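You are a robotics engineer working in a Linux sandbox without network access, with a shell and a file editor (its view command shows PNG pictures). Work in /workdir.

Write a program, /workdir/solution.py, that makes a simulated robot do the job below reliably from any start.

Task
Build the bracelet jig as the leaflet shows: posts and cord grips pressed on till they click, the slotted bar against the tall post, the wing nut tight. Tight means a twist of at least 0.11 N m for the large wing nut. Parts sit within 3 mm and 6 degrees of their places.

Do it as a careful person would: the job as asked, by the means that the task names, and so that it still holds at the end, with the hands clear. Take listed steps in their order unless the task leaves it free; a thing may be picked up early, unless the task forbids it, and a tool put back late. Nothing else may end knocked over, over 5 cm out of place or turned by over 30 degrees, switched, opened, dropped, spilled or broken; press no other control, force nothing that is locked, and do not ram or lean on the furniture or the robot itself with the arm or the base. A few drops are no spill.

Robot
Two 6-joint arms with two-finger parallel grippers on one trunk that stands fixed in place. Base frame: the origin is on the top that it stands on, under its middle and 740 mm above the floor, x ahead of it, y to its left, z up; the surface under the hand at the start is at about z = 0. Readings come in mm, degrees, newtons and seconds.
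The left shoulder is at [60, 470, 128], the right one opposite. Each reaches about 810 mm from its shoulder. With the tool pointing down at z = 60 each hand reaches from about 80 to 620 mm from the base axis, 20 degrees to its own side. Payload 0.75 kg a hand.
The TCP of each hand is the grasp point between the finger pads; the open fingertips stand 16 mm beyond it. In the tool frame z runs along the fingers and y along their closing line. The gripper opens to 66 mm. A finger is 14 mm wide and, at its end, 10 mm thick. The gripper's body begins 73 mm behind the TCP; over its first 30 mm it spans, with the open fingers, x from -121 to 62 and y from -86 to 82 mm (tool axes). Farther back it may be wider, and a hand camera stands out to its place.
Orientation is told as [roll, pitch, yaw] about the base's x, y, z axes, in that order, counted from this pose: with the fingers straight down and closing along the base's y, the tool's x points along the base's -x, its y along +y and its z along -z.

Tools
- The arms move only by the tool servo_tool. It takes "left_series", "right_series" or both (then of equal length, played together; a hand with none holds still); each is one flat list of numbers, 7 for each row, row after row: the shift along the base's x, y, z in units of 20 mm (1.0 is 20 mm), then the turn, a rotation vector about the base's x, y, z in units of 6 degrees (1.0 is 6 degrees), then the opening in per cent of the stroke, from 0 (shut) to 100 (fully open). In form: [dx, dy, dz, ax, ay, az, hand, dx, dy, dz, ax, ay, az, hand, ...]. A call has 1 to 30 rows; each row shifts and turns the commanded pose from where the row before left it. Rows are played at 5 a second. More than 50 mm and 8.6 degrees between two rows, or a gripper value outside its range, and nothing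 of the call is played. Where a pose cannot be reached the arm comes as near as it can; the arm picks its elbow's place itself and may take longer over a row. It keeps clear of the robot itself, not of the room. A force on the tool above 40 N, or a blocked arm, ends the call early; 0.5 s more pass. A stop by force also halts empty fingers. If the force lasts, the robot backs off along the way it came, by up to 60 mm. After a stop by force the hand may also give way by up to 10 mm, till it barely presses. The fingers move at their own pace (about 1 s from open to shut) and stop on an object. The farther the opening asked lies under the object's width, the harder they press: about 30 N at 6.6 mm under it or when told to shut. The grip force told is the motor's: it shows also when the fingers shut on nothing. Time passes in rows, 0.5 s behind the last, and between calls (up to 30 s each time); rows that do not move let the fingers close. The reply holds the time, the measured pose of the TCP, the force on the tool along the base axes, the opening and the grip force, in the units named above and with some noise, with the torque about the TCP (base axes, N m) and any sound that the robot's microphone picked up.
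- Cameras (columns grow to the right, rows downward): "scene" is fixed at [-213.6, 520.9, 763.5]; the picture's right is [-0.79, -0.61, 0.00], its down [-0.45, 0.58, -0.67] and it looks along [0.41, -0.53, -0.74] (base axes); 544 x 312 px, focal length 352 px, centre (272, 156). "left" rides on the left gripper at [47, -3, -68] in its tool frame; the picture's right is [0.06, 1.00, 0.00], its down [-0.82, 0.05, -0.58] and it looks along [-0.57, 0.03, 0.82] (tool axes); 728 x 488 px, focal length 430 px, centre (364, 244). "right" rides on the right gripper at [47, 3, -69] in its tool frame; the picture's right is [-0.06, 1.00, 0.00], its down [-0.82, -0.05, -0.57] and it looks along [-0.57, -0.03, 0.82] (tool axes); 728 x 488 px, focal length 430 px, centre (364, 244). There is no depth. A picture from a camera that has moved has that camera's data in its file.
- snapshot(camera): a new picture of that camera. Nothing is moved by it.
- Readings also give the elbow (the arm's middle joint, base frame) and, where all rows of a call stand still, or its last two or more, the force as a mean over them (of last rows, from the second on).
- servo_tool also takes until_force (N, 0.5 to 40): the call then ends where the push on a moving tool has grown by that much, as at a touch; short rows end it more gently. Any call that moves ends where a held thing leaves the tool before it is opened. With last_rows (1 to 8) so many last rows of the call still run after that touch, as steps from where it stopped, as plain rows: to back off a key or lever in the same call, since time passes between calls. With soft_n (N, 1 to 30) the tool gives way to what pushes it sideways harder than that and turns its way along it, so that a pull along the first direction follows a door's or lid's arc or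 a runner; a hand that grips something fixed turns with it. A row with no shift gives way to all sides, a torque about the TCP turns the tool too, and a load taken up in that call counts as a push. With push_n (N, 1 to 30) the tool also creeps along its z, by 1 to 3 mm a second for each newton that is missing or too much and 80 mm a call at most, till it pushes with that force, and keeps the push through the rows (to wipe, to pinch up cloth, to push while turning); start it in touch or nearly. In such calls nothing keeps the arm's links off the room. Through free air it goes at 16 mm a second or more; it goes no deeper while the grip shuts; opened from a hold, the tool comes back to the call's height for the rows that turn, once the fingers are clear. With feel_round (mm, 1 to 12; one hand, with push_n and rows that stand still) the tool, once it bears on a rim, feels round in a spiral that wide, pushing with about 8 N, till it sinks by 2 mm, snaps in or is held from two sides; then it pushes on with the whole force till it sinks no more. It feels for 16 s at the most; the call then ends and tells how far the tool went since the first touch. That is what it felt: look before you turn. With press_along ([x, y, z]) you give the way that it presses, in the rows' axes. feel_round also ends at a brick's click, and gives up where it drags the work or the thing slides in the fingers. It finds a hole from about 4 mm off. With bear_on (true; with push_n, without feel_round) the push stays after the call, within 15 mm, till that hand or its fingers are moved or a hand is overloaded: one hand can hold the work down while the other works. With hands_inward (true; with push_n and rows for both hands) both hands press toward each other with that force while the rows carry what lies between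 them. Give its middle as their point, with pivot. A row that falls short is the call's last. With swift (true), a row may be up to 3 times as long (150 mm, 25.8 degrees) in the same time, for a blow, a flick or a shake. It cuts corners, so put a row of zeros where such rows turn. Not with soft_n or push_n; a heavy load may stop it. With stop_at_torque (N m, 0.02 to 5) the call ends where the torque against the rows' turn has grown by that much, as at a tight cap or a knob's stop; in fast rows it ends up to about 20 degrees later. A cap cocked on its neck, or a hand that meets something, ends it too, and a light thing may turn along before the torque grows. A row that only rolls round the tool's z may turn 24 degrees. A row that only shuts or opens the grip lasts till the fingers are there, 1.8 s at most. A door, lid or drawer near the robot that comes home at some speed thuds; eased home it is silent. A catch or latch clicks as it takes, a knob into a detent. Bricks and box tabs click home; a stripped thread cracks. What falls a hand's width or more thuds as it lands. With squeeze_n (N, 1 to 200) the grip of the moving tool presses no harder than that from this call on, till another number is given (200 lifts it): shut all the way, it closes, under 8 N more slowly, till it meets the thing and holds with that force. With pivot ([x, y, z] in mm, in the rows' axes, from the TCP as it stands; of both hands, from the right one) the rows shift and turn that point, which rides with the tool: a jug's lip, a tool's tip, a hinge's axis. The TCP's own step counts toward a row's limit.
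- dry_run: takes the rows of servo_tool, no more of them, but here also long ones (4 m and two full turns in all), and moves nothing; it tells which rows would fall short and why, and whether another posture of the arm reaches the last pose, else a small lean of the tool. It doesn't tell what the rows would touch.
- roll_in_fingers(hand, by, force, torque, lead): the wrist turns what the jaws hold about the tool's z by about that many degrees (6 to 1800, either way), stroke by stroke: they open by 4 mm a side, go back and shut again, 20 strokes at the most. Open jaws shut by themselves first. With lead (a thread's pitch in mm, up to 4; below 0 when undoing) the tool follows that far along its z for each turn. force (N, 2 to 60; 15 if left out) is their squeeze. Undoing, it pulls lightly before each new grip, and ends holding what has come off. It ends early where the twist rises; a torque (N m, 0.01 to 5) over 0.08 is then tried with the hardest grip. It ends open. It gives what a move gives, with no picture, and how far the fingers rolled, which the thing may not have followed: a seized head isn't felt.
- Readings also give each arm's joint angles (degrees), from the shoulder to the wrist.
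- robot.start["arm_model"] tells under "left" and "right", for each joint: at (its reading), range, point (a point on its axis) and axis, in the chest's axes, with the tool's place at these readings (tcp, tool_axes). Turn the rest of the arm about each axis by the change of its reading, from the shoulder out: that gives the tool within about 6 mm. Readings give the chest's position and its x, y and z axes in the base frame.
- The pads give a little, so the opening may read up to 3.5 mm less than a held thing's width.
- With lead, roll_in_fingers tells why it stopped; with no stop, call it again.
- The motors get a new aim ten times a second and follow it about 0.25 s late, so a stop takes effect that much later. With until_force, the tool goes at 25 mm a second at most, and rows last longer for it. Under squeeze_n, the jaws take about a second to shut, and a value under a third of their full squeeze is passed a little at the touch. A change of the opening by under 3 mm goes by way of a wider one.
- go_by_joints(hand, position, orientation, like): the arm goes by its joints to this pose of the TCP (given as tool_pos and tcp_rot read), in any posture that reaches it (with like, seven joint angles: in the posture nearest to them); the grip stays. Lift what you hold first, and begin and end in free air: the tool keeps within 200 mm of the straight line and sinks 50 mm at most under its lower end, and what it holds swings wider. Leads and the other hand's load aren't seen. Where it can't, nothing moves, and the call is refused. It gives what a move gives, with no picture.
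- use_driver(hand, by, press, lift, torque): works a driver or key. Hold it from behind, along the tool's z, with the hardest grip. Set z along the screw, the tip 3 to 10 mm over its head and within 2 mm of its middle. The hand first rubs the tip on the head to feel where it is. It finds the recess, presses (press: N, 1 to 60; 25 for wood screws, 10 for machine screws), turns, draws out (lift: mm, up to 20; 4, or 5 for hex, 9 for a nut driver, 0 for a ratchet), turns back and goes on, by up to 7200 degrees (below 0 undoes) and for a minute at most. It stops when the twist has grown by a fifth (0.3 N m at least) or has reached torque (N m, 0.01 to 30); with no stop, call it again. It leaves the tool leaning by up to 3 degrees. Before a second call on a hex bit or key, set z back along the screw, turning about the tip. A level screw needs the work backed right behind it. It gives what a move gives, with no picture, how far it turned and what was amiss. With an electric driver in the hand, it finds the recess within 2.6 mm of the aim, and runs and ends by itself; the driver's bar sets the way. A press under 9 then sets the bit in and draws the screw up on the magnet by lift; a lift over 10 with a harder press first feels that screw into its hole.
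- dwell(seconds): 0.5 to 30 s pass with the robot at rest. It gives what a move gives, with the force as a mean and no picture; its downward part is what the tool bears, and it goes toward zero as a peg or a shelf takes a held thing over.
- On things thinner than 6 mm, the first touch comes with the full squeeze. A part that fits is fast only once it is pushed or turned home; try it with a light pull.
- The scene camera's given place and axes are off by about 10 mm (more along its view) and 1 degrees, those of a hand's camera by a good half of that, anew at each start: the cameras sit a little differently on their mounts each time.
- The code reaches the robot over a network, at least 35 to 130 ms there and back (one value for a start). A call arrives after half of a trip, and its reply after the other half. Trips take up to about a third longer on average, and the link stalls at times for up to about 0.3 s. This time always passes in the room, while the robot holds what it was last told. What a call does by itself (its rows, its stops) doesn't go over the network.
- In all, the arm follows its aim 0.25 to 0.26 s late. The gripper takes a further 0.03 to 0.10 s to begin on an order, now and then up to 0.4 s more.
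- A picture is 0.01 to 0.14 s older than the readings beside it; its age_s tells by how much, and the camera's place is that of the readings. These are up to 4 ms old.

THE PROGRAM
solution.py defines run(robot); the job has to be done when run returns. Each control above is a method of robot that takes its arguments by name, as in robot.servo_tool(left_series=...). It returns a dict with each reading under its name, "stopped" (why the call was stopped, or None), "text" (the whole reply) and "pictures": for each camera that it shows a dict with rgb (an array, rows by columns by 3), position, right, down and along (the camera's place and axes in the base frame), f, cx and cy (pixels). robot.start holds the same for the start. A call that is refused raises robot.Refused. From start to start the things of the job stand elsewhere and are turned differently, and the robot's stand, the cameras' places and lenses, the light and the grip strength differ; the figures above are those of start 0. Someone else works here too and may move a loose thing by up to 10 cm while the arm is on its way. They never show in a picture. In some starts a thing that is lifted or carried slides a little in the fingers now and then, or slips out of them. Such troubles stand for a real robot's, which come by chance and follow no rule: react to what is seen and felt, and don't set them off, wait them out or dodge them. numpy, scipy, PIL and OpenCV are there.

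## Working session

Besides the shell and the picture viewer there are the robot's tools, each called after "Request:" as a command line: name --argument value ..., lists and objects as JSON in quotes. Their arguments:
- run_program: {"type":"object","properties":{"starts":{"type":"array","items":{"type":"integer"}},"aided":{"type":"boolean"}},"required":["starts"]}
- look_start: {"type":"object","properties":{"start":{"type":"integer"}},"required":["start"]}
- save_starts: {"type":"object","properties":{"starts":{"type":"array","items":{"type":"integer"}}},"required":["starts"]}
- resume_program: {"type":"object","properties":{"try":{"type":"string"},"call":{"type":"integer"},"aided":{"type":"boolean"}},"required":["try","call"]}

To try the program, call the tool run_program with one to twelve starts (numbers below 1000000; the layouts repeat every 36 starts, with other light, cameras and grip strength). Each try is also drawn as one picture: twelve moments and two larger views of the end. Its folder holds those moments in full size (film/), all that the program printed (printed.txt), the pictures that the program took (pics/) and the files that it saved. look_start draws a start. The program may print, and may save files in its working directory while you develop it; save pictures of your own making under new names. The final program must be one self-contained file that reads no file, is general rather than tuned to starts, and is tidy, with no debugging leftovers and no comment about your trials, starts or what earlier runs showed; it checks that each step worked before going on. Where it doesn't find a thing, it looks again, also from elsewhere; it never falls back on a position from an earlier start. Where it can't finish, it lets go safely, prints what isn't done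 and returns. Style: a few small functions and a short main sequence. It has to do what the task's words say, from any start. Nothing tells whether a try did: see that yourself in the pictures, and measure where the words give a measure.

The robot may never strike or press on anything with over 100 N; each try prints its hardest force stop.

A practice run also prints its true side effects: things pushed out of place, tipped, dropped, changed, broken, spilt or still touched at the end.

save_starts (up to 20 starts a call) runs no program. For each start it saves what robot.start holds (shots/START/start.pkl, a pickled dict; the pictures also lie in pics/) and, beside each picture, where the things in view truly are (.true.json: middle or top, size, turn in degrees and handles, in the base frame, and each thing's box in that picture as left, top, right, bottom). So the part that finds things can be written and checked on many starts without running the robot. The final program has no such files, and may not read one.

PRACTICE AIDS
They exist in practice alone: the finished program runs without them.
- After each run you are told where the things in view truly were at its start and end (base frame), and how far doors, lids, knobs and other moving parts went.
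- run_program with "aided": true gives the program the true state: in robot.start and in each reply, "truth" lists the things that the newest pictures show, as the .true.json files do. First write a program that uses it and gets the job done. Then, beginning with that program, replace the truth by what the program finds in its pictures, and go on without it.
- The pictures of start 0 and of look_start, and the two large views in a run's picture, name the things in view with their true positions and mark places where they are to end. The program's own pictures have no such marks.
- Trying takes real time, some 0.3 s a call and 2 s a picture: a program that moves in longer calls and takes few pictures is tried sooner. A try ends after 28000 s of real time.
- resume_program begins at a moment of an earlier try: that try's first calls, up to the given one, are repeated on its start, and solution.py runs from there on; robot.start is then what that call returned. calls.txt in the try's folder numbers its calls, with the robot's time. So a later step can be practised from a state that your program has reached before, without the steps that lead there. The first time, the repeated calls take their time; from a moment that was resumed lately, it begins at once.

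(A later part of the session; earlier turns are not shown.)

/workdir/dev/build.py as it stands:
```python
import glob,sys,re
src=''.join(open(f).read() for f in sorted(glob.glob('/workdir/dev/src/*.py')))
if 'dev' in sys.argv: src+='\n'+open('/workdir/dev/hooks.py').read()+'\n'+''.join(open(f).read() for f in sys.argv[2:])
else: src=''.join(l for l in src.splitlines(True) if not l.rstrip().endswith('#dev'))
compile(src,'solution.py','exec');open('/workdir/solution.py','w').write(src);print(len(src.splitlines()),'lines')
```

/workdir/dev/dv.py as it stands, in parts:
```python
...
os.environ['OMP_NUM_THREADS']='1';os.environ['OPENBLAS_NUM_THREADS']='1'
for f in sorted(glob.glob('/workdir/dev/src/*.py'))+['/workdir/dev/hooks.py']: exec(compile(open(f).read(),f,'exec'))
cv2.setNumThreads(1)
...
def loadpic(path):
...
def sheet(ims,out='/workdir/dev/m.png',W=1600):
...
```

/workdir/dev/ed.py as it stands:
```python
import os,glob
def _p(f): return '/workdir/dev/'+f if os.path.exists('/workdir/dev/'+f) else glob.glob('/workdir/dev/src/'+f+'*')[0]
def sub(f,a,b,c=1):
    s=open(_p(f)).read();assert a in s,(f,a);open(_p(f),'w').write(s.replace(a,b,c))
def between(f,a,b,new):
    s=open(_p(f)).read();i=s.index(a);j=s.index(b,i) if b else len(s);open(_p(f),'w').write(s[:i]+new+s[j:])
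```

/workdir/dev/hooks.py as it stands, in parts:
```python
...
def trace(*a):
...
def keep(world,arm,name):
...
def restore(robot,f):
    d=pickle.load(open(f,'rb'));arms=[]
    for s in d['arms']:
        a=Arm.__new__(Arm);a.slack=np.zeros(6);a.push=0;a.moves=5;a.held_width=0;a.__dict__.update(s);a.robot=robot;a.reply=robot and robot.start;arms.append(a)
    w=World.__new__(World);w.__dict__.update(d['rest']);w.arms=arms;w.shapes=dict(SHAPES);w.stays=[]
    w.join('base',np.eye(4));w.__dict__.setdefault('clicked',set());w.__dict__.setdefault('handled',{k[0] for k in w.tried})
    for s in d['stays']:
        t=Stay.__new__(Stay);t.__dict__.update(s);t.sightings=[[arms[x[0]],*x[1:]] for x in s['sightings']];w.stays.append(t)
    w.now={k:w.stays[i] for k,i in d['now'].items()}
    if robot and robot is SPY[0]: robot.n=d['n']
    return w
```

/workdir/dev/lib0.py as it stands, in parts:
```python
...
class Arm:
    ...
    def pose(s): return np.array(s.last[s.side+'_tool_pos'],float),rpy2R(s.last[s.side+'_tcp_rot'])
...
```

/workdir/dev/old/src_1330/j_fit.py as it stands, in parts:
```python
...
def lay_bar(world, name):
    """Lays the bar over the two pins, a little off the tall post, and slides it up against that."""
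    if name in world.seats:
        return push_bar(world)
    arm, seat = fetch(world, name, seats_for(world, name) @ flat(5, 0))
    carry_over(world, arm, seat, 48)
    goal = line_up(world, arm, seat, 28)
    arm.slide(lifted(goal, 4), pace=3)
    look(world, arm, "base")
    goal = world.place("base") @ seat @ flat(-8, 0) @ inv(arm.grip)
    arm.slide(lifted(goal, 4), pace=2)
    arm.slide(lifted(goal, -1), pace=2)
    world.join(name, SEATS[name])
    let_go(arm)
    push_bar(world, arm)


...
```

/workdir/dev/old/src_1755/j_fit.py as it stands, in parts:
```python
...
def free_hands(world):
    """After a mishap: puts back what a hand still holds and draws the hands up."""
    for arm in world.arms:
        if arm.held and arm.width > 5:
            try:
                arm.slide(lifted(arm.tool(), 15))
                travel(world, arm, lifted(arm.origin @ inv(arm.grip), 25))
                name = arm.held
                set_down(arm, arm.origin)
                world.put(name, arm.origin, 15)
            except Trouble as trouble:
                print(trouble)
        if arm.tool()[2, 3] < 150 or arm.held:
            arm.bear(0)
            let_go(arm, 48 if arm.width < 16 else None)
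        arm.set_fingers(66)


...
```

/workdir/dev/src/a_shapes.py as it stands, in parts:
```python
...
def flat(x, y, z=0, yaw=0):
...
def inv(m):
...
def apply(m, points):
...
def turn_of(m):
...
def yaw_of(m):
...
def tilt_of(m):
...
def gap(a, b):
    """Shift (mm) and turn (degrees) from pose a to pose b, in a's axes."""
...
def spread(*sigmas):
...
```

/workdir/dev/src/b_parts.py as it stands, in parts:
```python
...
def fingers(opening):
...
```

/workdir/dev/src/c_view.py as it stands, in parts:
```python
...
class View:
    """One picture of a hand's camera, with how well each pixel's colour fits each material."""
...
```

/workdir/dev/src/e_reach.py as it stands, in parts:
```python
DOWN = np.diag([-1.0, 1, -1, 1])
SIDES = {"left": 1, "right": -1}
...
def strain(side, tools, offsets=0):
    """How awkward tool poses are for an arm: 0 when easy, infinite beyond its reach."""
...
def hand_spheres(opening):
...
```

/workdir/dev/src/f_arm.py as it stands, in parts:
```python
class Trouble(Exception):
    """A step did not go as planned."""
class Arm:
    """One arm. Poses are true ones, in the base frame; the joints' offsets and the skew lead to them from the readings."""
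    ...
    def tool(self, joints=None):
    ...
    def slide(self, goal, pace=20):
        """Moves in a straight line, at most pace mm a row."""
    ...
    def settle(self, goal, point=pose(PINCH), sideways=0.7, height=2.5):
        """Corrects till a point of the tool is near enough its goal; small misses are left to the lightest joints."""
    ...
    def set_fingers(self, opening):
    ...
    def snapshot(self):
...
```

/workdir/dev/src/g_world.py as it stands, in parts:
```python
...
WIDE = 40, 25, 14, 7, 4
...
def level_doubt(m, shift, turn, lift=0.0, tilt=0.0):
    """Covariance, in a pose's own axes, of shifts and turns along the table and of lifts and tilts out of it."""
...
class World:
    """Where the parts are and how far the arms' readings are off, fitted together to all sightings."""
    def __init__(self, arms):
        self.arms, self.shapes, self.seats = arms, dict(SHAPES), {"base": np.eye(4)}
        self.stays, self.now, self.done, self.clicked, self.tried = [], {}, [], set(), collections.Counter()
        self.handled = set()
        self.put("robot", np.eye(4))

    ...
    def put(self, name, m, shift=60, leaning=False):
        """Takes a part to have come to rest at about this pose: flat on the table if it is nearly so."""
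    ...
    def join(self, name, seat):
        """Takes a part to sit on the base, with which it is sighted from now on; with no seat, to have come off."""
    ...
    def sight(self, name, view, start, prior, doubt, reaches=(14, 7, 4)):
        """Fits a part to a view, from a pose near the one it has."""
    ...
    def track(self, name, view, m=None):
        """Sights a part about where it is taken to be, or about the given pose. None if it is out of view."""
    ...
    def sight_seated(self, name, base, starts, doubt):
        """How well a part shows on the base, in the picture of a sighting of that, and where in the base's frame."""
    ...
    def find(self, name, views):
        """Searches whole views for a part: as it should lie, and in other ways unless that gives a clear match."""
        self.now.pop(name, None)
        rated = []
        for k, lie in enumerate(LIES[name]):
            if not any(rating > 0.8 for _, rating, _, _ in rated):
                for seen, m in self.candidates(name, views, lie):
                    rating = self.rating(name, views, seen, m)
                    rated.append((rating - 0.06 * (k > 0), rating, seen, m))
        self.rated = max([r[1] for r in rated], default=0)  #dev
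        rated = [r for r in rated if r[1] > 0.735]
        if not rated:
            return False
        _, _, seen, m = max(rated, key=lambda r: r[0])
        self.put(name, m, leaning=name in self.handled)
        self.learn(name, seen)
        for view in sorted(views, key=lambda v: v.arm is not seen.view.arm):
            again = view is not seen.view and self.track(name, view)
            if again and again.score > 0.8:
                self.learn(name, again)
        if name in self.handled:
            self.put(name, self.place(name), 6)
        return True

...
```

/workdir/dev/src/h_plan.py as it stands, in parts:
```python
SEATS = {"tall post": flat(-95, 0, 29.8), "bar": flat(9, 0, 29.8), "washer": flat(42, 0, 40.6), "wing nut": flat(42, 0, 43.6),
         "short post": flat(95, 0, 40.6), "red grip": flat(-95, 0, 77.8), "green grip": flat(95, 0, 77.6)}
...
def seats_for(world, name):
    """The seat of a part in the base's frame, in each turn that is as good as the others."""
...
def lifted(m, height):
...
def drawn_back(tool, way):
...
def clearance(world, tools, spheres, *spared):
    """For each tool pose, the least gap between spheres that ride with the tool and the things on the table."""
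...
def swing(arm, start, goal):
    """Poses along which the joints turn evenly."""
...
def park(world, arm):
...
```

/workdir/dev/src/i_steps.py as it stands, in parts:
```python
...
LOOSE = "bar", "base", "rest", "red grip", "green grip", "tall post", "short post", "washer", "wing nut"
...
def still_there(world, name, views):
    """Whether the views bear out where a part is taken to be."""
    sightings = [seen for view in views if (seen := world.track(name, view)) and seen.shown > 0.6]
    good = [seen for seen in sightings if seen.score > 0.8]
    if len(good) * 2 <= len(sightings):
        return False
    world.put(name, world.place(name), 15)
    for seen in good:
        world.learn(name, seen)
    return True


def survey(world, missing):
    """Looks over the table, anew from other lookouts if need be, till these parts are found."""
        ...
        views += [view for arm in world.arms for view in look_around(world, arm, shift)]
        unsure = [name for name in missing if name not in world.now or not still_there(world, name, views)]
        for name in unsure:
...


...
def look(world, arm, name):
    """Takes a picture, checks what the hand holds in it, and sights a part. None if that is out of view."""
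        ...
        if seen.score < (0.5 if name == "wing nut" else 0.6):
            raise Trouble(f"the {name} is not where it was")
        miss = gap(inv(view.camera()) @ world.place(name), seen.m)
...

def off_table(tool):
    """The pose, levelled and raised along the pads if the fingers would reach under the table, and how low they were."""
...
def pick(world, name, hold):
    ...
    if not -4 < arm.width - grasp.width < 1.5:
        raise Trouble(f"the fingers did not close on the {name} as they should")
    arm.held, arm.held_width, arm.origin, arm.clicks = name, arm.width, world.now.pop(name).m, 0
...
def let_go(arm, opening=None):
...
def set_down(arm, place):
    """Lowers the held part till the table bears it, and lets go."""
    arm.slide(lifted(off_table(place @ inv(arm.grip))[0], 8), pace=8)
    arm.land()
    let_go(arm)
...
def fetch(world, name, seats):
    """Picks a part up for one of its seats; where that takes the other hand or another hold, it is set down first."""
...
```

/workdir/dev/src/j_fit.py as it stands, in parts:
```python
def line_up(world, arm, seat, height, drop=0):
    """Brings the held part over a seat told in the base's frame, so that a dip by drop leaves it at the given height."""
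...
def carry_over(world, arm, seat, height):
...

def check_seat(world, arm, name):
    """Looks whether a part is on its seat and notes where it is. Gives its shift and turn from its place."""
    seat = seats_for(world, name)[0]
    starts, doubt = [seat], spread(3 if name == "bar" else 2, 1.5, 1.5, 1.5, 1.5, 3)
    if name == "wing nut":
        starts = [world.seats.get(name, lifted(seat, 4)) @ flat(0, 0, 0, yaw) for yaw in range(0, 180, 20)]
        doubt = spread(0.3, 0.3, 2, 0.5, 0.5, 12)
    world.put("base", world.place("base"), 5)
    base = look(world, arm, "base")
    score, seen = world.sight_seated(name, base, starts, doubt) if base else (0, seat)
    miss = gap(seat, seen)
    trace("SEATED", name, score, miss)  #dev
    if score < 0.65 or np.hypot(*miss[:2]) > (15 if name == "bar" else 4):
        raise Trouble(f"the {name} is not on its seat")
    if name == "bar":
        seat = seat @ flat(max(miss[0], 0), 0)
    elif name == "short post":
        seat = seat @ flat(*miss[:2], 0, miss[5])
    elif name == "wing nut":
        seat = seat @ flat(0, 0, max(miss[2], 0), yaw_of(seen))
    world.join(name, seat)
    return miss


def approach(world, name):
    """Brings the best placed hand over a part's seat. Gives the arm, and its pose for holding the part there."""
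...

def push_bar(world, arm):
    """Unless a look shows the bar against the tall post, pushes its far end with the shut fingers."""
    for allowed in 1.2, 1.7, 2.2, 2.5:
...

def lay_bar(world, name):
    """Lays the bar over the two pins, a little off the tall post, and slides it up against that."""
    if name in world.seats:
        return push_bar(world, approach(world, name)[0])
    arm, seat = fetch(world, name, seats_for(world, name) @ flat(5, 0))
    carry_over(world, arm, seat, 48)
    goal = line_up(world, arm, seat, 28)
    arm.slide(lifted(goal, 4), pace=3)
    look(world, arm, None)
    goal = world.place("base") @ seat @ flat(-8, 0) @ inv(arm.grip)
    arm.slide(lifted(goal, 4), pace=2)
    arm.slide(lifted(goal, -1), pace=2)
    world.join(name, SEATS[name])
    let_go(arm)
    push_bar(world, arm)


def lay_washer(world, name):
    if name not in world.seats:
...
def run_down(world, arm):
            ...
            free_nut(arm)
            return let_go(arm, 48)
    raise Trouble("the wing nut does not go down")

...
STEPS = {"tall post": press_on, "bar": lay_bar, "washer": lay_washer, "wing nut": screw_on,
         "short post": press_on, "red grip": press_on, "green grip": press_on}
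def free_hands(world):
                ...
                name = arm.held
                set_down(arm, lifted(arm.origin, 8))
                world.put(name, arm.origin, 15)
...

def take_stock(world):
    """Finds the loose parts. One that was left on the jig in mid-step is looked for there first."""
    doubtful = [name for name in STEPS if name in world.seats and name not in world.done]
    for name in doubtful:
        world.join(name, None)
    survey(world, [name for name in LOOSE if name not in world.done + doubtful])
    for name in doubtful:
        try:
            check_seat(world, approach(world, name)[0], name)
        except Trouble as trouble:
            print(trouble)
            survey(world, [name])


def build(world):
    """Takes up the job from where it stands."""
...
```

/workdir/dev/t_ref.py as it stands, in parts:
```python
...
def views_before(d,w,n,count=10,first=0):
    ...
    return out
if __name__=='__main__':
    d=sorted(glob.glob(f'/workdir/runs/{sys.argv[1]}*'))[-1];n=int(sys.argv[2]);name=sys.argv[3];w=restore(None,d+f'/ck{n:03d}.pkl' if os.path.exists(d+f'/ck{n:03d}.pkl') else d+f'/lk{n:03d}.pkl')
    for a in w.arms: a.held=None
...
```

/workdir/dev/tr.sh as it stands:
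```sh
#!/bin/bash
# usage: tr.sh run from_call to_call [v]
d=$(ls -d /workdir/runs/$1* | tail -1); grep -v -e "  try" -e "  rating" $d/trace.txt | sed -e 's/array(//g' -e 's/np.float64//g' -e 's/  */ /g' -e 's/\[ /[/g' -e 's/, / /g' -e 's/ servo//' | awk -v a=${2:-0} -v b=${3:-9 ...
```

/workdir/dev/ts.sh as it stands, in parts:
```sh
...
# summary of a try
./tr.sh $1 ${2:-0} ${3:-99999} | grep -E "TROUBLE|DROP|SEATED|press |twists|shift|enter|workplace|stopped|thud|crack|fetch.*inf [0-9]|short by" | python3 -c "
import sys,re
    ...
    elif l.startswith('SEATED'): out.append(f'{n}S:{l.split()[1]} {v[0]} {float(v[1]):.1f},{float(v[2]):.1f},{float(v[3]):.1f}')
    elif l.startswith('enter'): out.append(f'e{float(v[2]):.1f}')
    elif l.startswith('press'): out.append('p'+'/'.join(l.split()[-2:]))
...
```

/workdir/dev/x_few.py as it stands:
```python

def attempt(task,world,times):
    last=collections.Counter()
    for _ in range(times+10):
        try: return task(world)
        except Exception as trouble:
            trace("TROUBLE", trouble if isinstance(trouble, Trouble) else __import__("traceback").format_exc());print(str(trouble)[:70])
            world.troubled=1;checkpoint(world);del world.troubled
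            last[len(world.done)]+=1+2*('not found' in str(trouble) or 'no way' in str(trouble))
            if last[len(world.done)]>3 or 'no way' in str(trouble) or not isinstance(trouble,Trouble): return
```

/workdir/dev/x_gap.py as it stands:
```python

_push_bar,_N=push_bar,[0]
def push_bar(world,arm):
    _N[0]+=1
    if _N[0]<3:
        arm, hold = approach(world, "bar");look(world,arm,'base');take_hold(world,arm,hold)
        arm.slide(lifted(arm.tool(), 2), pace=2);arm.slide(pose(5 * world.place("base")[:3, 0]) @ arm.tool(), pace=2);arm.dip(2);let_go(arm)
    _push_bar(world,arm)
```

```bash
cd /workdir/dev; W=170 ./tr.sh 058_start33 198 320 | grep -e found -e look -e truth -e option -e TROUBLE; python3 - <<'E'
exec(open('/workdir/dev/dv.py').read())
R='/workdir/runs/058_start33/'
print(sorted(glob.glob(R+'o[23]*')))
sheet([cv2.imread(f)[90:400,200:560,::-1] for f in sorted(glob.glob(R+'o[23]*'))],W=1460)
E
```

```text
[198] TROUBLE the washer did not go onto its seat
[239] option washer right 72 22 180.0 180.0
[243] look washer ([0.53 0.97]) [1.23 -1.01 -0.5  -0.03 -0.01 -4.71]))
[243] truth nylonwasher:[233,-129,14]y-97t24z[8,20]
[243] TROUBLE the washer is not where it was
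[275] option washer right 73 22 170.0 170.0
[279] look washer ([0.76 0.98]) [1.04 -1.24 -0.44 -0.03 -0.04 -8.18]))
[279] truth nylonwasher:[233,-129,14]y-97t24z[8,20]
[283] look washer ([0.52 0.97]) [-0.31 0.14 -0.41 0.04 0.1  0.29]))
[283] truth nylonwasher:[233,-129,14]y-97t24z[8,20]
[283] TROUBLE the washer is not where it was
[315] option washer right 72 22 180.0 180.0
[319] look washer ([0.49 0.97]) [1.81 -2.02 -0.13 -0.04 -0.02 -1.63]))
[319] truth nylonwasher:[233,-129,14]y-97t24z[8,20]
[319] TROUBLE the washer is not where it was
['/workdir/runs/058_start33/o243.jpg', '/workdir/runs/058_start33/o279.jpg', '/workdir/runs/058_start33/o283.jpg', '/workdir/runs/058_start33/o319.jpg']
```

View /workdir/dev/m.png

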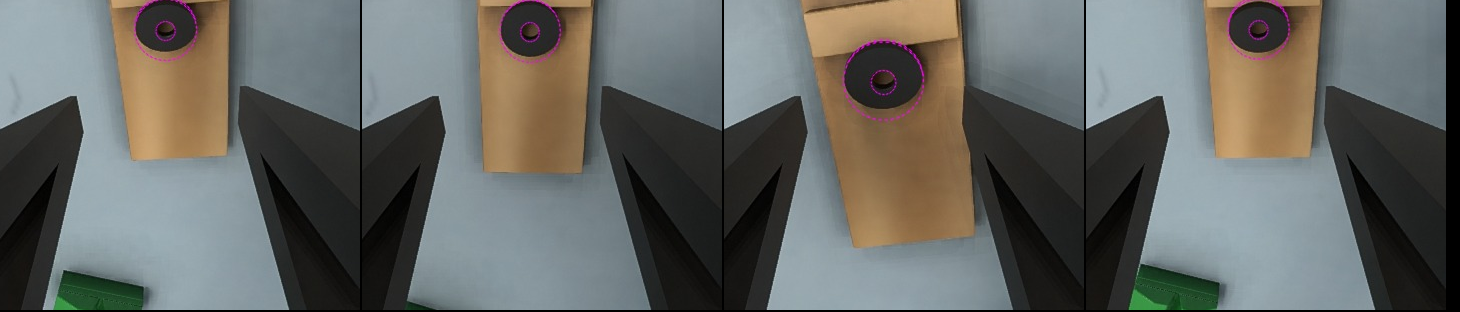

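```bash
cd /workdir/dev; python3 - <<'E'
from ed import *
sub('g_','        self.handled = set()\n','        self.handled, self.lost = set(), set()\n')
sub('g_','''        self.now.pop(name, None)
        rated = []''','''        self.now.pop(name, None)
        self.lost.discard(name)
        rated = []''')
sub('i_','''            raise Trouble(f"the {name} is not where it was")''','''            world.lost.add(name)
            raise Trouble(f"the {name} is not where it was")''')
sub('i_','''    sightings = [seen for view in views if (seen := world.track(name, view)) and seen.shown > 0.6]
''','''    if name not in world.now or name in world.lost:
        return False
    sightings = [seen for view in views if (seen := world.track(name, view)) and seen.shown > 0.6]
''')
sub('i_','if name not in world.now or not still_there(world, name, views)]','if not still_there(world, name, views)]')
sub('i_','''        raise Trouble(f"the fingers did not close on the {name} as they should")''','''        world.lost.add(name)
        raise Trouble(f"the fingers did not close on the {name} as they should")''')
sub('i_','''    arm.slide(lifted(off_table(place @ inv(arm.grip))[0], 8), pace=8)
''','''    over = lifted(off_table(place @ inv(arm.grip))[0], 6)
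    arm.slide(over, pace=6)
    arm.settle(over, sideways=1.5)
''')
sub('j_','set_down(arm, lifted(arm.origin, 8))','set_down(arm, arm.origin)')
sub('hooks.py',"w.__dict__.setdefault('clicked',set());","w.__dict__.setdefault('clicked',set());w.__dict__.setdefault('lost',set());")
between('j_','def check_seat','def approach','''def check_seat(world, arm, name):
    """Looks whether a part is on its seat and notes where it is. Gives its shift and turn from its place."""
    seat = seats_for(world, name)[0]
    starts, doubt = [world.seats.get(name, seat) if name == "bar" else seat], spread(2, 1.5, 1.5, 1.5, 1.5, 3)
    if name == "wing nut":
        starts = [world.seats.get(name, lifted(seat, 4)) @ flat(0, 0, 0, yaw) for yaw in range(0, 180, 20)]
        doubt = spread(0.3, 0.3, 2, 0.5, 0.5, 12)
    world.put("base", world.place("base"), 5)
    base = look(world, arm, "base")
    score, seen = world.sight_seated(name, base, starts, doubt) if base else (0, seat)
    miss = gap(seat, seen)
    trace("SEATED", name, score, miss)  #dev
    if score < 0.65 or np.hypot(*(seen - starts[0])[:2, 3]) > 4:
        raise Trouble(f"the {name} is not on its seat")
    if name == "bar":
        seat = starts[0]
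    elif name == "short post":
        seat = seat @ flat(*miss[:2], 0, miss[5])
    elif name == "wing nut":
        seat = seat @ flat(0, 0, max(miss[2], 0), yaw_of(seen))
    world.join(name, seat)
    return miss


''')
between('j_','def push_bar','def lay_bar','''def bar_gap(world, arm):
    """Looks how far the bar stands off the tall post, by trying one gap after the other on the whole jig's outline."""
    view, place, scores = View(arm, *arm.snapshot()), world.place("base"), {}
    keep(world, arm, "base")  #dev
    doubt = world.doubt(view, place) + level_doubt(place, 5, 3, 0.3, 0.3)
    for space in 0, 1, 2, 3, 5, 7, 9, 12, 15:
        world.join("bar", SEATS["bar"] @ flat(space, 0))
        scores[space] = max(world.sight("base", view, place @ flat(x, 0), place, doubt, WIDE[k:]).score
                            for x, k in ((0, 1), (0, 3), (-space, 3)))
    space = max(scores, key=scores.get)
    trace("GAP", space, np.array(list(scores.values())))  #dev
    world.join("bar", SEATS["bar"] @ flat(space, 0))
    check_seat(world, arm, "bar")
    return space


def push_bar(world):
    """Till a look shows the bar against the tall post, pushes its far end with the shut fingers."""
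    for allowed in 1, 1, 2, 2:
        arm, hold = approach(world, "short post")
        if (space := bar_gap(world, arm)) <= allowed:
            return
        arm.set_fingers(0)
        tips = apply(hold, fingers(0).point)
        tips = tips[tips[:, 2] < tips[:, 2].min() + 12]
        touch = world.place("base") @ pose((104, 0, 30) - tips.min(0) * [1, 0, 1])
        for height in 30, 0:
            arm.settle(touch @ pose((space + 12, 0, height)) @ hold, sideways=2, height=2)
        arm.slide(touch @ pose((-3, 0, 0)) @ hold, pace=2)
        arm.slide(touch @ pose((5, 0, 0)) @ hold)
        arm.slide(lifted(arm.tool(), 70))
    raise Trouble("the bar does not stay against the tall post")


''')
between('j_','def lay_bar','def lay_washer','''def lay_bar(world, name):
    """Lays the bar over the two pins, a little off the tall post, and slides it up against that."""
    if name not in world.seats:
        arm, seat = fetch(world, name, seats_for(world, name) @ flat(5, 0))
        carry_over(world, arm, seat, 48)
        arm.slide(lifted(line_up(world, arm, seat, 28), 4), pace=3)
        look(world, arm, None)
        for height in 4, -1:
            arm.slide(world.place("base") @ seat @ pose((-8, 0, height)) @ inv(arm.grip), pace=2)
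        world.join(name, SEATS[name])
        let_go(arm)
    push_bar(world)


''')
sub('j_','''    push_bar(world, arm)
    (arm, _), down''','''    push_bar(world)
    (arm, _), down''')
sub('j_','''            let_go(arm, 48)
            return check_seat(world, arm, "bar")''','''            return let_go(arm, 48)''')
sub('x_gap.py','def push_bar(world,arm):','def push_bar(world):')
sub('x_gap.py','_push_bar(world,arm)\n','_push_bar(world)\n')
sub('ts.sh','TROUBLE|DROP|','TROUBLE|DROP|GAP|')
sub('ts.sh',"    elif l.startswith('enter')","    elif l.startswith('GAP'): out.append('gap'+l.split()[1])\n    elif l.startswith('enter')")
E
cat > t_tmp.py <<'E'
import sys
sys.argv=['']
exec(open('/workdir/dev/t_ref.py').read().split("if __name__")[0])
_t=trace;trace=lambda *a: a[0]!='  try' and _t(*a)
d='/workdir/runs/058_start33';w=restore(None,d+'/ck239.pkl');V=views_before(d,w,239)
print([round(s.score,2) for v in V if (s:=w.track('base',v)) and s.shown>.6])
print(w.find('washer',V),w.place('washer')[:3,3],tilt_of(w.place('washer')))
w.join('bar',None);print([round(s.score,2) for v in V if (s:=w.track('base',v)) and s.shown>.6]);m=w.place('base');print(w.find('base',V),w.rated,gap(m,w.place('base')))
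d='/workdir/runs/055_start27';n=sorted(int(f[-7:-4]) for f in glob.glob(d+'/ck*'));print(n);n=[k for k in n if k>98][0];w=restore(None,d+f'/ck{n:03d}.pkl');V=views_before(d,w,n)
w.join('bar',SEATS['bar']);print([round(s.score,2) for v in V if (s:=w.track('base',v)) and s.shown>.6]);m=w.place('base');print(w.find('base',V),w.rated,gap(m,w.place('base')))
E
python3 t_tmp.py
```

```text
[0.95, 0.92]
  rating washer [ 232.11 -130.27   14.78] 13.97 [0.89 0.88 0.95 0.84]
  rating washer [ 233.5  -127.81    8.89] 25.89 [0.89 0.83 0.97 0.98]
  rating washer [ 231.89 -131.23   16.17] 10.95 [0.88 0.86 0.9  0.82]
True [ 233.1  -127.12   10.83] 26.403830411534813
[0.9, 0.8]
  rating base [164.21 -62.29  11.38] 0.57 [0.89 0.85]
  rating base [160.91 -64.17   0.74] 0.1 [0.81 0.97 0.83]
  rating base [168.2  -61.68  12.36] 7.43 [0.77 0.67]
True 0.8690813086487825 [ 0.9  -1.11 -0.04  0.05 -0.04 -0.38]
[28, 59, 98, 138, 178, 218, 258, 299, 331, 351, 564, 584, 620, 649, 686]
[0.77, 0.71, 0.78, 0.8]
  rating base [136.56 -72.62   0.  ] 0.0 [0.79 0.76 0.71 0.8 ]
  rating base [136.14 -76.76   0.  ] 0.0 [0.75 0.7  0.78 0.8 ]
True 0.7817876080244869 [-0.3  -0.15 -0.17  0.01  0.1  -0.04]
```

```bash
cd /workdir/dev; cat > t_fp.py <<'E'
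import sys
exec(open('/workdir/dev/dv.py').read())
out=[]
trace=lambda *a: a[0]=='SEATED' and out.append(a[2])
shot=lambda *a:None
res=collections.defaultdict(list)
for d in sorted(sum([glob.glob(f'/workdir/runs/{p}*') for p in sys.argv[1:]],[])):
    files=sorted(glob.glob(d+'/pics/*.png'))[3:];tr=open(d+'/trace.txt').read()
    for prev,nxt in (('tall post','bar'),('washer','wing nut'),('bar','washer'),('short post','green grip'),('tall post','red grip')):
      for n in [int(x) for x in re.findall(r'\[(\d+)\] SEATED '+prev,tr)][:1]:
        L=pickle.load(open(f'{d}/lk{n:03d}.pkl','rb'));w=restore(None,f'{d}/lk{n:03d}.pkl');a=w.arms[L['side']=='right'];p=loadpic(files[L['pic']-1]);a.snapshot=lambda:(a.joints,p)
        w.now.pop(nxt,None)
        try: check_seat(w,a,nxt);ok='*'
        except Trouble: ok=''
        res[nxt].append('%.2f'%out[-1]+ok)
for k,v in res.items(): print(k,*v)
E
(python3 t_fp.py 058 051 > o1.txt &  python3 t_fp.py 055 052_start1 > o2.txt; wait); cat o1.txt o2.txt; cat ../runs/05[1258]*/trace.txt | grep "SEATED wing" | awk '{print $5}' | sort -n | awk '{a[NR]=$1}END{print a[1],a[2],a[5],a[10],a[int(NR/10)],a[int(NR/2)],NR}'
```

```text
bar 0.96* 0.63 0.51 0.96* 0.88* 0.82* 0.90* 0.96*
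wing nut 0.38 0.43 0.36 0.40 0.37 0.30 0.35
washer 0.03 0.00 0.01 0.01 0.02 0.03 0.02 0.00
green grip 0.00 0.00 0.00 0.01 0.00 0.00 0.00
red grip 0.00 0.00 0.00 0.01 0.01 0.00 0.00 0.00
bar 0.73* 0.93* 0.68* 0.97* 0.54 0.96* 0.91* 0.91* 0.85* 0.76* 0.88*
wing nut 0.36 0.40 0.37 0.50 0.33 0.41 0.39 0.43 0.49 0.43 0.42
washer 0.01 0.02 0.03 0.04 0.00 0.01 0.03 0.04 0.00 0.04 0.01
green grip 0.00 0.00 0.00 0.00 0.01 0.00 0.00 0.00 0.02 0.00
red grip 0.00 0.00 0.01 0.02 0.01 0.00 0.00 0.00 0.00 0.01 0.00
0.7 0.77 0.79 0.81 0.82 0.86 265
```

```bash
cd /workdir/dev; python3 - <<'E'
from ed import *
sub('j_','''    if score < 0.65 or np.hypot(*(seen - starts[0])[:2, 3]) > 4:''','''    if score < 0.65 or np.hypot(miss[0] * (name != "bar"), miss[1]) > 4 or miss[2] < -3.5:''')
between('j_','def take_stock','def build','''def take_stock(world):
    """Finds the loose parts. One that was last in a hand is looked for on its seat first."""
    doubtful = [name for name in STEPS if name in world.handled and name not in [*world.now, *world.done]]
    for name in set(doubtful) - {"bar"}:
        world.join(name, None)
    survey(world, [name for name in LOOSE if name not in world.done + doubtful])
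    for name in doubtful:
        try:
            check_seat(world, approach(world, name)[0], name)
        except Trouble:
            world.join(name, None)
            survey(world, [name])


''')
E
sed -i "s/for prev,nxt in (.*/for prev,nxt in (('tall post','bar'),):/" t_fp.py; python3 t_fp.py 058 055; python3 build.py dev x_few.py x_gap.py
```

```text
bar 0.96 0.91 0.91 0.85 0.76 0.88 0.88 0.82 0.90 0.96
1677 lines
```

Request:
run_program --starts '[33,34,35,36]' --aided true

```text
start 33: the program ran to its end; ended at 1469 s after 580 calls; force stops 0; side effects: none; picture: runs/059_start33/film.png
truly, at the start (base frame, mm): ruled jig base middle [102.0, -76.0, 27.0], turned 87.0 degrees; slotted jig bar middle [225.0, 99.0, 12.0], turned -84.0 degrees; nylon washer middle [237.0, -119.0, 18.0], turned -93.0 degrees; tall jig post middle [36.0, -181.0, 29.0], turned 178.0 degrees; short jig post middle [-13.0, 186.0, 23.0], turned 143.0 degrees; cord grip middle [63.0, 126.0, 12.0], turned 117.0 degrees; cord grip middle [173.0, -289.0, 12.0], turned -114.0 degrees; sealed paste pot middle [550.0, 450.0, 42.0], turned -90.0 degrees; jig leaflet middle [415.0, -122.0, 133.0], turned -79.0 degrees; masking tape roll middle [570.0, 350.0, 12.0], turned -90.0 degrees; hardware rest middle [235.0, -146.0, 8.0], turned -93.0 degrees
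truly, at the end (base frame, mm): ruled jig base middle [139.0, -96.0, 27.0], turned -73.0 degrees; slotted jig bar middle [142.0, -105.0, 41.0], turned -72.0 degrees; nylon washer middle [152.0, -136.0, 42.0], turned -178.0 degrees; tall jig post middle [111.0, -6.0, 59.0], turned 107.0 degrees; large wing nut middle [152.0, -136.0, 52.0], turned -100.0 degrees; short jig post middle [169.0, -187.0, 65.0], turned -72.0 degrees; cord grip middle [111.0, -6.0, 90.0], turned 107.0 degrees; cord grip middle [169.0, -187.0, 90.0], turned 108.0 degrees; masking tape roll middle [570.0, 350.0, 12.0], turned -90.0 degrees; hardware rest middle [235.0, -146.0, 8.0], turned -93.0 degrees; jig leaflet middle [415.0, -122.0, 133.0], turned -79.0 degrees
the base is not where it was
The jig is built.

start 34: the program ran to its end; ended at 1299 s after 512 calls; force stops 0; side effects: none; picture: runs/059_start34/film.png
truly, at the start (base frame, mm): ruled jig base middle [90.0, 50.0, 27.0], turned -90.0 degrees; slotted jig bar middle [240.0, 7.0, 12.0], turned -22.0 degrees; tall jig post middle [63.0, -150.0, 29.0], turned 132.0 degrees; short jig post middle [2.0, 208.0, 23.0], turned -104.0 degrees; cord grip middle [163.0, 296.0, 12.0], turned 40.0 degrees; cord grip middle [115.0, -268.0, 12.0], turned -99.0 degrees; jig leaflet middle [480.0, 137.0, 133.0], turned -95.0 degrees; hardware rest middle [195.0, -166.0, 8.0], turned -81.0 degrees
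truly, at the end (base frame, mm): ruled jig base middle [194.0, -70.0, 27.0], turned -19.0 degrees; slotted jig bar middle [202.0, -73.0, 41.0], turned -18.0 degrees; nylon washer middle [233.0, -83.0, 42.0], turned 138.0 degrees; tall jig post middle [104.0, -39.0, 59.0], turned -18.0 degrees; large wing nut middle [234.0, -83.0, 52.0], turned -48.0 degrees; short jig post middle [284.0, -99.0, 65.0], turned 162.0 degrees; cord grip middle [104.0, -39.0, 90.0], turned -19.0 degrees; cord grip middle [284.0, -99.0, 90.0], turned -17.0 degrees; sealed paste pot middle [550.0, 550.0, 42.0], turned -90.0 degrees; masking tape roll middle [570.0, 450.0, 12.0], turned -90.0 degrees; hardware rest middle [195.0, -166.0, 8.0], turned -81.0 degrees; jig leaflet middle [480.0, 137.0, 133.0], turned -95.0 degrees
The jig is built.

start 35: the program ran to its end; ended at 1739 s after 661 calls; force stops 0; side effects: none; picture: runs/059_start35/film.png
truly, at the start (base frame, mm): ruled jig base middle [98.0, 74.0, 27.0], turned -87.0 degrees; slotted jig bar middle [217.0, 237.0, 12.0], turned -101.0 degrees; tall jig post middle [70.0, -104.0, 29.0], turned -82.0 degrees; large wing nut middle [259.0, -188.0, 8.0], turned -60.0 degrees; short jig post middle [5.0, 164.0, 23.0], turned -125.0 degrees; cord grip middle [16.0, 259.0, 12.0], turned -170.0 degrees; cord grip middle [34.0, -269.0, 12.0], turned -69.0 degrees; jig leaflet middle [455.0, 11.0, 133.0], turned -91.0 degrees; hardware rest middle [179.0, -87.0, 8.0], turned -82.0 degrees
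truly, at the end (base frame, mm): ruled jig base middle [209.0, 27.0, 27.0], turned 179.0 degrees; slotted jig bar middle [200.0, 28.0, 41.0], turned 179.0 degrees; nylon washer middle [167.0, 28.0, 42.0], turned 59.0 degrees; tall jig post middle [304.0, 26.0, 59.0], turned 180.0 degrees; large wing nut middle [167.0, 28.0, 52.0], turned 83.0 degrees; short jig post middle [114.0, 29.0, 65.0], turned -1.0 degrees; cord grip middle [304.0, 26.0, 90.0], turned -1.0 degrees; cord grip middle [114.0, 29.0, 90.0], turned -1.0 degrees; sealed paste pot middle [550.0, 550.0, 42.0], turned -90.0 degrees; masking tape roll middle [570.0, 450.0, 12.0], turned -90.0 degrees
the left arm was stopped: out of reach
the left arm was stopped: out of reach
the right arm was stopped: out of reach
The jig is built.

start 36: the program ran to its end; ended at 1649 s after 655 calls; force stops 0; side effects: none; picture: runs/059_start36/film.png
truly, at the start (base frame, mm): ruled jig base middle [292.0, 184.0, 27.0], turned 65.0 degrees; slotted jig bar middle [107.0, 56.0, 12.0], turned -73.0 degrees; nylon washer middle [312.0, -18.0, 18.0], turned -117.0 degrees; tall jig post middle [159.0, -118.0, 29.0], turned 26.0 degrees; large wing nut middle [239.0, -233.0, 8.0], turned 41.0 degrees; short jig post middle [52.0, 239.0, 23.0], turned 9.0 degrees; cord grip middle [85.0, 295.0, 12.0], turned 104.0 degrees; cord grip middle [147.0, -258.0, 12.0], turned 167.0 degrees; hardware rest middle [299.0, -42.0, 8.0], turned -117.0 degrees; jig leaflet middle [485.0, -4.0, 133.0], turned -89.0 degrees; masking tape roll middle [570.0, 450.0, 12.0], turned -90.0 degrees; sealed paste pot middle [550.0, 550.0, 42.0], turned -90.0 degrees
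truly, at the end (base frame, mm): ruled jig base middle [255.0, 67.0, 27.0], turned -124.0 degrees; slotted jig bar middle [249.0, 59.0, 41.0], turned -125.0 degrees; tall jig post middle [308.0, 145.0, 59.0], turned 56.0 degrees; large wing nut middle [231.0, 32.0, 52.0], turned -95.0 degrees; short jig post middle [200.0, -12.0, 65.0], turned -124.0 degrees; cord grip middle [85.0, 295.0, 12.0], turned 104.0 degrees; cord grip middle [147.0, -258.0, 12.0], turned 167.0 degrees; sealed paste pot middle [550.0, 550.0, 42.0], turned -90.0 degrees
the left arm was stopped: out of reach
the left arm was stopped: out of reach
the left arm was stopped: out of reach
the left arm was stopped: out of reach
Not done: red grip, green grip
```

```bash
cd /workdir/dev; python3 sm.py 059
```

```text
059_start33 [29]shift base  [32]TROUBLE the base is not where it was [63]shift base  e7.1 tall gap5 [169]S:bar 0.96 5.2,0.3,-0.7 gap0 bar e6.6 washer e5.0 nut6:5.0..2.7 2.1 gap5 [338]S:bar 0.96 5.1,0.2,-0.4 gap1 bar nut9:1.8..STOP -0.4 tw0.29 [460]shift short post  e7.8 short e3.7 red e4.9 green
059_start34 [28]shift base  e5.2 tall gap3 [145]S:bar 0.94 3.1,0.2,-0.7 gap0 bar e7.9 washer e5.5 nut5:3.8..3.1 2.6 gap5 [283]S:bar 0.95 4.9,0.1,-0.0 gap0 [292]S:bar 0.93 0.1,0.4,-0.9 nut10:2.3..STOP -0.7 tw0.29 e3.9 short e3.9 red e4.2 green
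059_start35 [29]shift base  e6.4 [84]S:tall 0.86 -0.3,1.5,1.7 gap5 [138]S:bar 0.92 5.0,0.3,-0.7 [142]TROUBLE the left arm was stopped: out of reach bar gap9 [195]S:bar 0.92 9.2,0.4,-1.1 [197]TROUBLE the left arm was stopped: out of reach [234]S:bar 0.98 10.9,0.0,-0.0 gap9 [240]S:bar 0.92 9.2,-0.2,-0.7 [243]TROUBLE the right arm was stopped: out of reach [281]S:bar 0.97 2.5,-0.0,0.1 gap1 [287]S:bar 0.9 1.1,0.1,0.2 e8.0 washer e6.7 nut8:5.6..2.8 2.2 gap1 [454]S:bar 0.9 1.1,0.1,-0.3 nut10:2.4..STOP -0.2 tw0.31 e7.7 short e2.5 red e2.5 green
059_start36 [29]shift base  e9.3 tall gap5 [132]S:bar 0.95 4.9,0.1,-0.1 gap0 bar e9.4 washer e5.1 nut5:5.0..3.0 2.4 gap3 [283]S:bar 0.95 3.2,0.1,-0.5 gap0 bar nut15:2.7..0.0 -0.0 tw0.3 e3.0 short [532]TROUBLE the left arm was stopped: out of reach [571]TROUBLE the left arm was stopped: out of reach [610]TROUBLE the left arm was stopped: out of reach [649]TROUBLE the left arm was stopped: out of reach
```

```bash
cd /workdir/dev; W=420 ./tr.sh 059_start36 525 533 v | grep -v -e CHECKP -e truth;  W=420 ./tr.sh 059_start35 138 142 v | grep -v -e CHECKP -e truth; W=420 ./tr.sh 059_start35 241 243 v | grep -v -e CHECKP -e truth; W=200 ./tr.sh 059_start35 70 84 | grep -v -e CHECKP -e travel;W=200 ./tr.sh 059_start36 330 480 | grep -e twists -e torque -e "SEATED" | cut -c1-150 | tail -22
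```

```text
 #525 l n7 d[0.2 -0. 52.9] -> [201.2 -7.5 115.2] [-1.8 -2.9 143.8] F[-0.3 -2.3 -5.7] Tz0.01 w31.9 
[526] look base ([0.85 0.74]) [0.51 1.01 0.93 0.42 0.72 -0.93]))
[526] SEATED short post 0.92 [0.42 -0.24 -0.11 -0.3 -0.43 0.74]
[526] fetch red grip 1.58
[526] option red grip left 18 24.4 180.0 179.99
[526] travel left [85.48 293.8 84.99] 18
 #527 l n22 d[-117.4 305.7 -51.7] -> [85.6 296.7 86.1] [0.4 1.0 -168.3] F[0.5 -1.2 5.0] Tz0.02 w39.9 
[528] look red grip ([0.86 1. ]) [0.38 -0.44 -1.7  -0.68 -0.06 0.19]))
 #529 l n7 d[-1.1 2.5 -43.8] -> [84.2 300.4 43.0] [-0.3 0.9 -167.9] F[0.7 0.3 3.9] Tz-0.08 w39.9 
 #530 l n5 d[0.4 -2. 0. ] -> [84.0 298.5 41.6] [0.0 0.8 -167.8] F[0.5 1.1 3.8] Tz-0.03 w39.9 
[531] look red grip ([0.88 1. ]) [-0.07 -0.36 -0.  -0.23 -0.23 0. ]))
 #532 l n6 d[1.1 0.6 -24. ] -> [84.8 298.1 21.3] [-0.1 0.7 -168.3] F[-1.0 -1.9 4.4] Tz0.06 w39.9 left hand out of reach approached as far as the arm can: row 2 (row 2: the arm would meet the robot's body; short by 3.0 mm and 0.0 degrees)
[532] TROUBLE the left arm was stopped: out of reach
 #533 l n7 d[0. 0. 0.] -> [84.8 298.3 20.8] [-0.1 0.7 -168.3] F[-0.9 -0.7 3.7] Tz0.02 w39.9 
[138] look base ([0.88 0.8 ]) [-0.99 -2.1  -1.16 -0.02 -0.41 -0.18]))
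[138] SEATED bar 0.92 [5.02 0.35 -0.69 1.03 0.12 0.16]
 #139 l n5 d[0. 0. 0.] -> [108.2 23.3 124.8] [0.4 -1.5 -90.8] F[0.3 -6.6 -0.7] Tz0.03 w0.0 
 #140 l n7 d[-31. 0.1 -58.7] -> [77.6 25.3 79.4] [0.1 -1.4 -90.3] F[-0.2 -0.9 3.9] Tz-0.02 w0.0 
 #141 l n5 d[0.8 -1.5 -1.9] -> [77.7 24.1 75.6] [0.1 -1.4 -90.8] F[-0.8 1.4 3.6] Tz0.0 w0.0 
 #142 l n6 d[-0.1 1.2 -29.5] -> [77.9 23.2 75.4] [0.1 -1.6 -90.8] F[-1.0 0.2 3.6] Tz0.0 w0.0 left hand out of reach approached as far as the arm can: row 1 (row 1: the arm would meet the robot's body; short by 14.0 mm and 0.0 degrees)
[142] TROUBLE the left arm was stopped: out of reach
 #241 r n5 d[-0. 0. 0.] -> [111.4 30.2 112.7] [-2.1 2.6 89.8] F[-0.4 -3.5 0.7] Tz0.0 w0.0 
 #242 r n7 d[-25.2 -1.9 -41.9] -> [86.6 30.6 75.0] [-2.4 1.8 89.7] F[0.1 2.3 3.0] Tz-0.01 w0.0 
 #243 r n6 d[-0.6 -0.6 -31.4] -> [86.8 30.0 55.0] [-2.4 1.8 89.6] F[-0.1 -0.2 3.4] Tz-0.05 w0.0 right hand out of reach approached as far as the arm can: row 2 (row 2: the arm would meet the robot's body; short by 12.0 mm and 0.0 degrees)
[243] TROUBLE the right arm was stopped: out of reach
[77] held tall post [0.9 0.9 0.75] [0.05 -0.06 0.01 -0.07 -0.05 0.02]
[77] look base ([0.95 0.54]) [-0.04 0.27 0.11 0.47 0.14 0.06]))
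[77] truth ruledjigba:[208,30,27]y179t0z[0,54] talljigpos:[303,29,75]y180t0z[46,104]
[77] miss [0.31 -0.1 -0.18 0.02 -0.22 0.24]
[78] enter tall post [0.51 -0.96 6.44]
 #80 r n7 d[-1.6 -5.4 -21.8] -> [307.8 19.5 71.9] [0.8 7.2 -89.6] F[-7.2 -14.5 18.6] Tz-0.02 w17.3 heard: snap
[80] press tall post 14 1
[84] look base ([0.92 0.77]) [-1.87 -0.91 0.24 0.08 0.32 -0.02]))
[84] truth ruledjigba:[209,31,27]y179t0z[0,54]
[84] SEATED tall post 0.86 [-0.29 1.52 1.73 3.07 0.12 0.7 ]
[84] fetch bar 1.4
[84] option bar left 2 42 180.0 179.96
[334] SEATED wing nut 0.88 [0.25 0.19 2.59 -0.09 0.08 -93.88]
[347] SEATED wing nut 0.89 [0.15 0.07 2.71 0.19 -0.07 -93.89]
 #354 l n27 d[0. 0. 0.] {'stop_at_torque': 0.08} -> [238.6 31.6 65.3] [-1.0 -1.9 142.3] F[-0.6 0.9 14.5] Tz0.03 w11.0 
[360] SEATED wing nut 0.86 [-0.01 0.07 2.52 -0.1 -0.13 86.09]
 #371 l n27 d[0. 0. 0.] {'stop_at_torque': 0.08} -> [238.1 32.4 63.8] [-1.3 -1.8 141.9] F[1.3 -2.2 15.8] Tz0.04 w11.4 
[377] SEATED wing nut 0.86 [-0.1 0.13 2.09 -0.21 0.03 86.51]
 #382 l n27 d[0. 0. 0.] {'stop_at_torque': 0.08} -> [237.4 33.8 64.9] [-2.1 -2.8 142.0] F[1.0 -2.1 17.1] Tz0.05 w10.6 
[388] SEATED wing nut 0.85 [-0.04 0.05 1.89 -0.1 -0.1 87.29]
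 #394 l n27 d[0. 0. 0.] {'stop_at_torque': 0.08} -> [235.5 36.0 64.8] [-1.6 -1.8 141.9] F[-2.8 8.5 17.2] Tz0.1 w10.3 
[400] SEATED wing nut 0.84 [-0.05 0.01 1.42 0.08 -0.14 86.4 ]
 #406 l n27 d[-0. -0. 0.] {'stop_at_torque': 0.08} -> [236.4 35.7 63.6] [-1.1 -1.9 142.0] F[1.0 0.0 14.9] Tz0.02 w10.7 
[412] SEATED wing nut 0.8 [-0.08 -0.06 0.96 -0.11 -0.22 86.68]
[423] SEATED wing nut 0.84 [0.08 0.01 0.5 -0.08 -0.06 85.8 ]
[435] SEATED wing nut 0.85 [-0.04 0. 0.3 -0.08 0.03 -93.99]
 #440 l n27 d[0. -0. 0.] {'stop_at_torque': 0.08} -> [236.3 36.4 61.3] [-1.3 1.5 -103.7] F[-1.5 1.8 -1.6] Tz-0.11 w11.2 stopped in row 9 (left hand): 
[446] SEATED wing nut 0.85 [-0.06 0.1 0.03 0.04 -0.05 45.13]
[457] SEATED wing nut 0.84 [-0.04 0.05 -0.03 0.08 -0.03 45.36]
[480] twists [0. 0. 0.1 0.1 0.02 0.06 0.07 0.01 0.19 0.17 0.2 0.21 0.22 0.25 0.31 0.33] 0.3
```

```bash
cd /workdir/dev; cat > x_dry.py <<'E'

def run(robot):
    world=World([Arm(robot,s) for s in SIDES]);rng=np.random.default_rng(1);out=[]
    for arm in world.arms: park(world,arm)
    for arm in world.arms:
        sg=SIDES[arm.side];n=0
        while n<330:
            x,y=(rng.uniform(-40,260),rng.uniform(200,460)) if n%2 else (rng.uniform(-40,170),rng.uniform(-120,200))
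            t=flat(x,y*sg,rng.choice([18,30,50,90]),rng.uniform(-180,180))@pose(turn=(0,rng.choice([0,0,10,-10,20,-20]),0))@DOWN
            c=clearance(world,t[None],hand_spheres(40))[0]
            if not -8<c<45 or not np.isfinite(strain(arm.side,t)+strain(arm.side,drawn_back(t,50))): continue
            path=[arm.tool(),*swing(arm,arm.tool(),lifted(t,240-t[2,3]))[::-1][::4][::-1],t]
            rows=[[*(b-a)[:3,3]/20,*turn_of(b@inv(a))/6,60] for a,b in zip(path,path[1:])]
            try: r=robot.dry_run(**{arm.side+'_series':np.ravel(rows).tolist()})['text']
            except Exception as e: r='REFUSED '+str(e)
            out.append((arm.side,t,c,len(rows),r));n+=1
    pickle.dump(out,open('dry.pkl','wb'))
E
python3 build.py dev x_dry.py
```

```text
1676 lines
```

Request:
run_program --starts '[0]' --aided true

```text
start 0: the program ran to its end; ended at 81 s after 663 calls; force stops 0; side effects: none; picture: runs/060_start0/film.png
truly, at the start (base frame, mm): ruled jig base middle [292.0, 184.0, 27.0], turned 65.0 degrees; slotted jig bar middle [107.0, 56.0, 12.0], turned -73.0 degrees; nylon washer middle [312.0, -18.0, 18.0], turned -117.0 degrees; tall jig post middle [159.0, -118.0, 29.0], turned 26.0 degrees; large wing nut middle [239.0, -233.0, 8.0], turned 41.0 degrees; short jig post middle [52.0, 239.0, 23.0], turned 9.0 degrees; cord grip middle [85.0, 295.0, 12.0], turned 104.0 degrees; cord grip middle [147.0, -258.0, 12.0], turned 167.0 degrees; hardware rest middle [299.0, -42.0, 8.0], turned -117.0 degrees; jig leaflet middle [485.0, -4.0, 133.0], turned -89.0 degrees; masking tape roll middle [570.0, 450.0, 12.0], turned -90.0 degrees; sealed paste pot middle [550.0, 550.0, 42.0], turned -90.0 degrees
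truly, at the end (base frame, mm): ruled jig base middle [292.0, 184.0, 27.0], turned 65.0 degrees; slotted jig bar middle [107.0, 56.0, 12.0], turned -73.0 degrees; nylon washer middle [312.0, -18.0, 18.0], turned -117.0 degrees; tall jig post middle [159.0, -118.0, 29.0], turned 26.0 degrees; large wing nut middle [239.0, -233.0, 8.0], turned 41.0 degrees; short jig post middle [52.0, 239.0, 23.0], turned 9.0 degrees; cord grip middle [85.0, 295.0, 12.0], turned 104.0 degrees; cord grip middle [147.0, -258.0, 12.0], turned 167.0 degrees; sealed paste pot middle [550.0, 550.0, 42.0], turned -90.0 degrees; masking tape roll middle [570.0, 450.0, 12.0], turned -90.0 degrees
travel left [260. 470. 240.] 18
travel right [ 260. -470.  240.] 18
```

```bash
cd /workdir/dev; python3 - <<'E'
import pickle,re,collections,glob
o=pickle.load(open(glob.glob('/workdir/runs/060*/dry.pkl')[0],'rb'))
C=collections.Counter(re.sub(r'[\d.]+','N',r[4])[:330] for r in o)
for k,v in C.most_common(9): print(v,k)
E
```

```text
506 every row is in reach
19 right hand would fall short: row N (row N: the arm would meet the robot's body; short by N mm and N degrees; no clear posture reaches the last pose from here; it does with the tool turned by [-N, N, N] degrees about the base axes)
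14 left hand would fall short: row N (row N: the arm would meet the robot's body; short by N mm and N degrees; no clear posture reaches the last pose from here; it does with the tool turned by [N, N, N] degrees about the base axes)
13 right hand would fall short: row N (row N: the arm would meet the robot's body; short by N mm and N degrees; no clear posture reaches the last pose from here)
12 right hand would fall short: row N (row N: the arm would meet the robot's body; short by N mm and N degrees; no clear posture reaches the last pose from here; it does with the tool turned by [-N, -N, N] degrees about the base axes)
11 left hand would fall short: row N (row N: the arm would meet the robot's body; short by N mm and N degrees; no clear posture reaches the last pose from here)
11 left hand would fall short: row N (row N: the arm would meet the robot's body; short by N mm and N degrees; no clear posture reaches the last pose from here; it does with the tool turned by [-N, N, N] degrees about the base axes)
9 left hand would fall short: row N (row N: the arm would meet the robot's body; short by N mm and N degrees; no clear posture reaches the last pose from here; it does with the tool turned by [N, N, -N] degrees about the base axes)
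8 right hand would fall short: row N (row N: the arm would meet the robot's body; short by N mm and N degrees; no clear posture reaches the last pose from here; it does with the tool turned by [-N, N, -N] degrees about the base axes)
```

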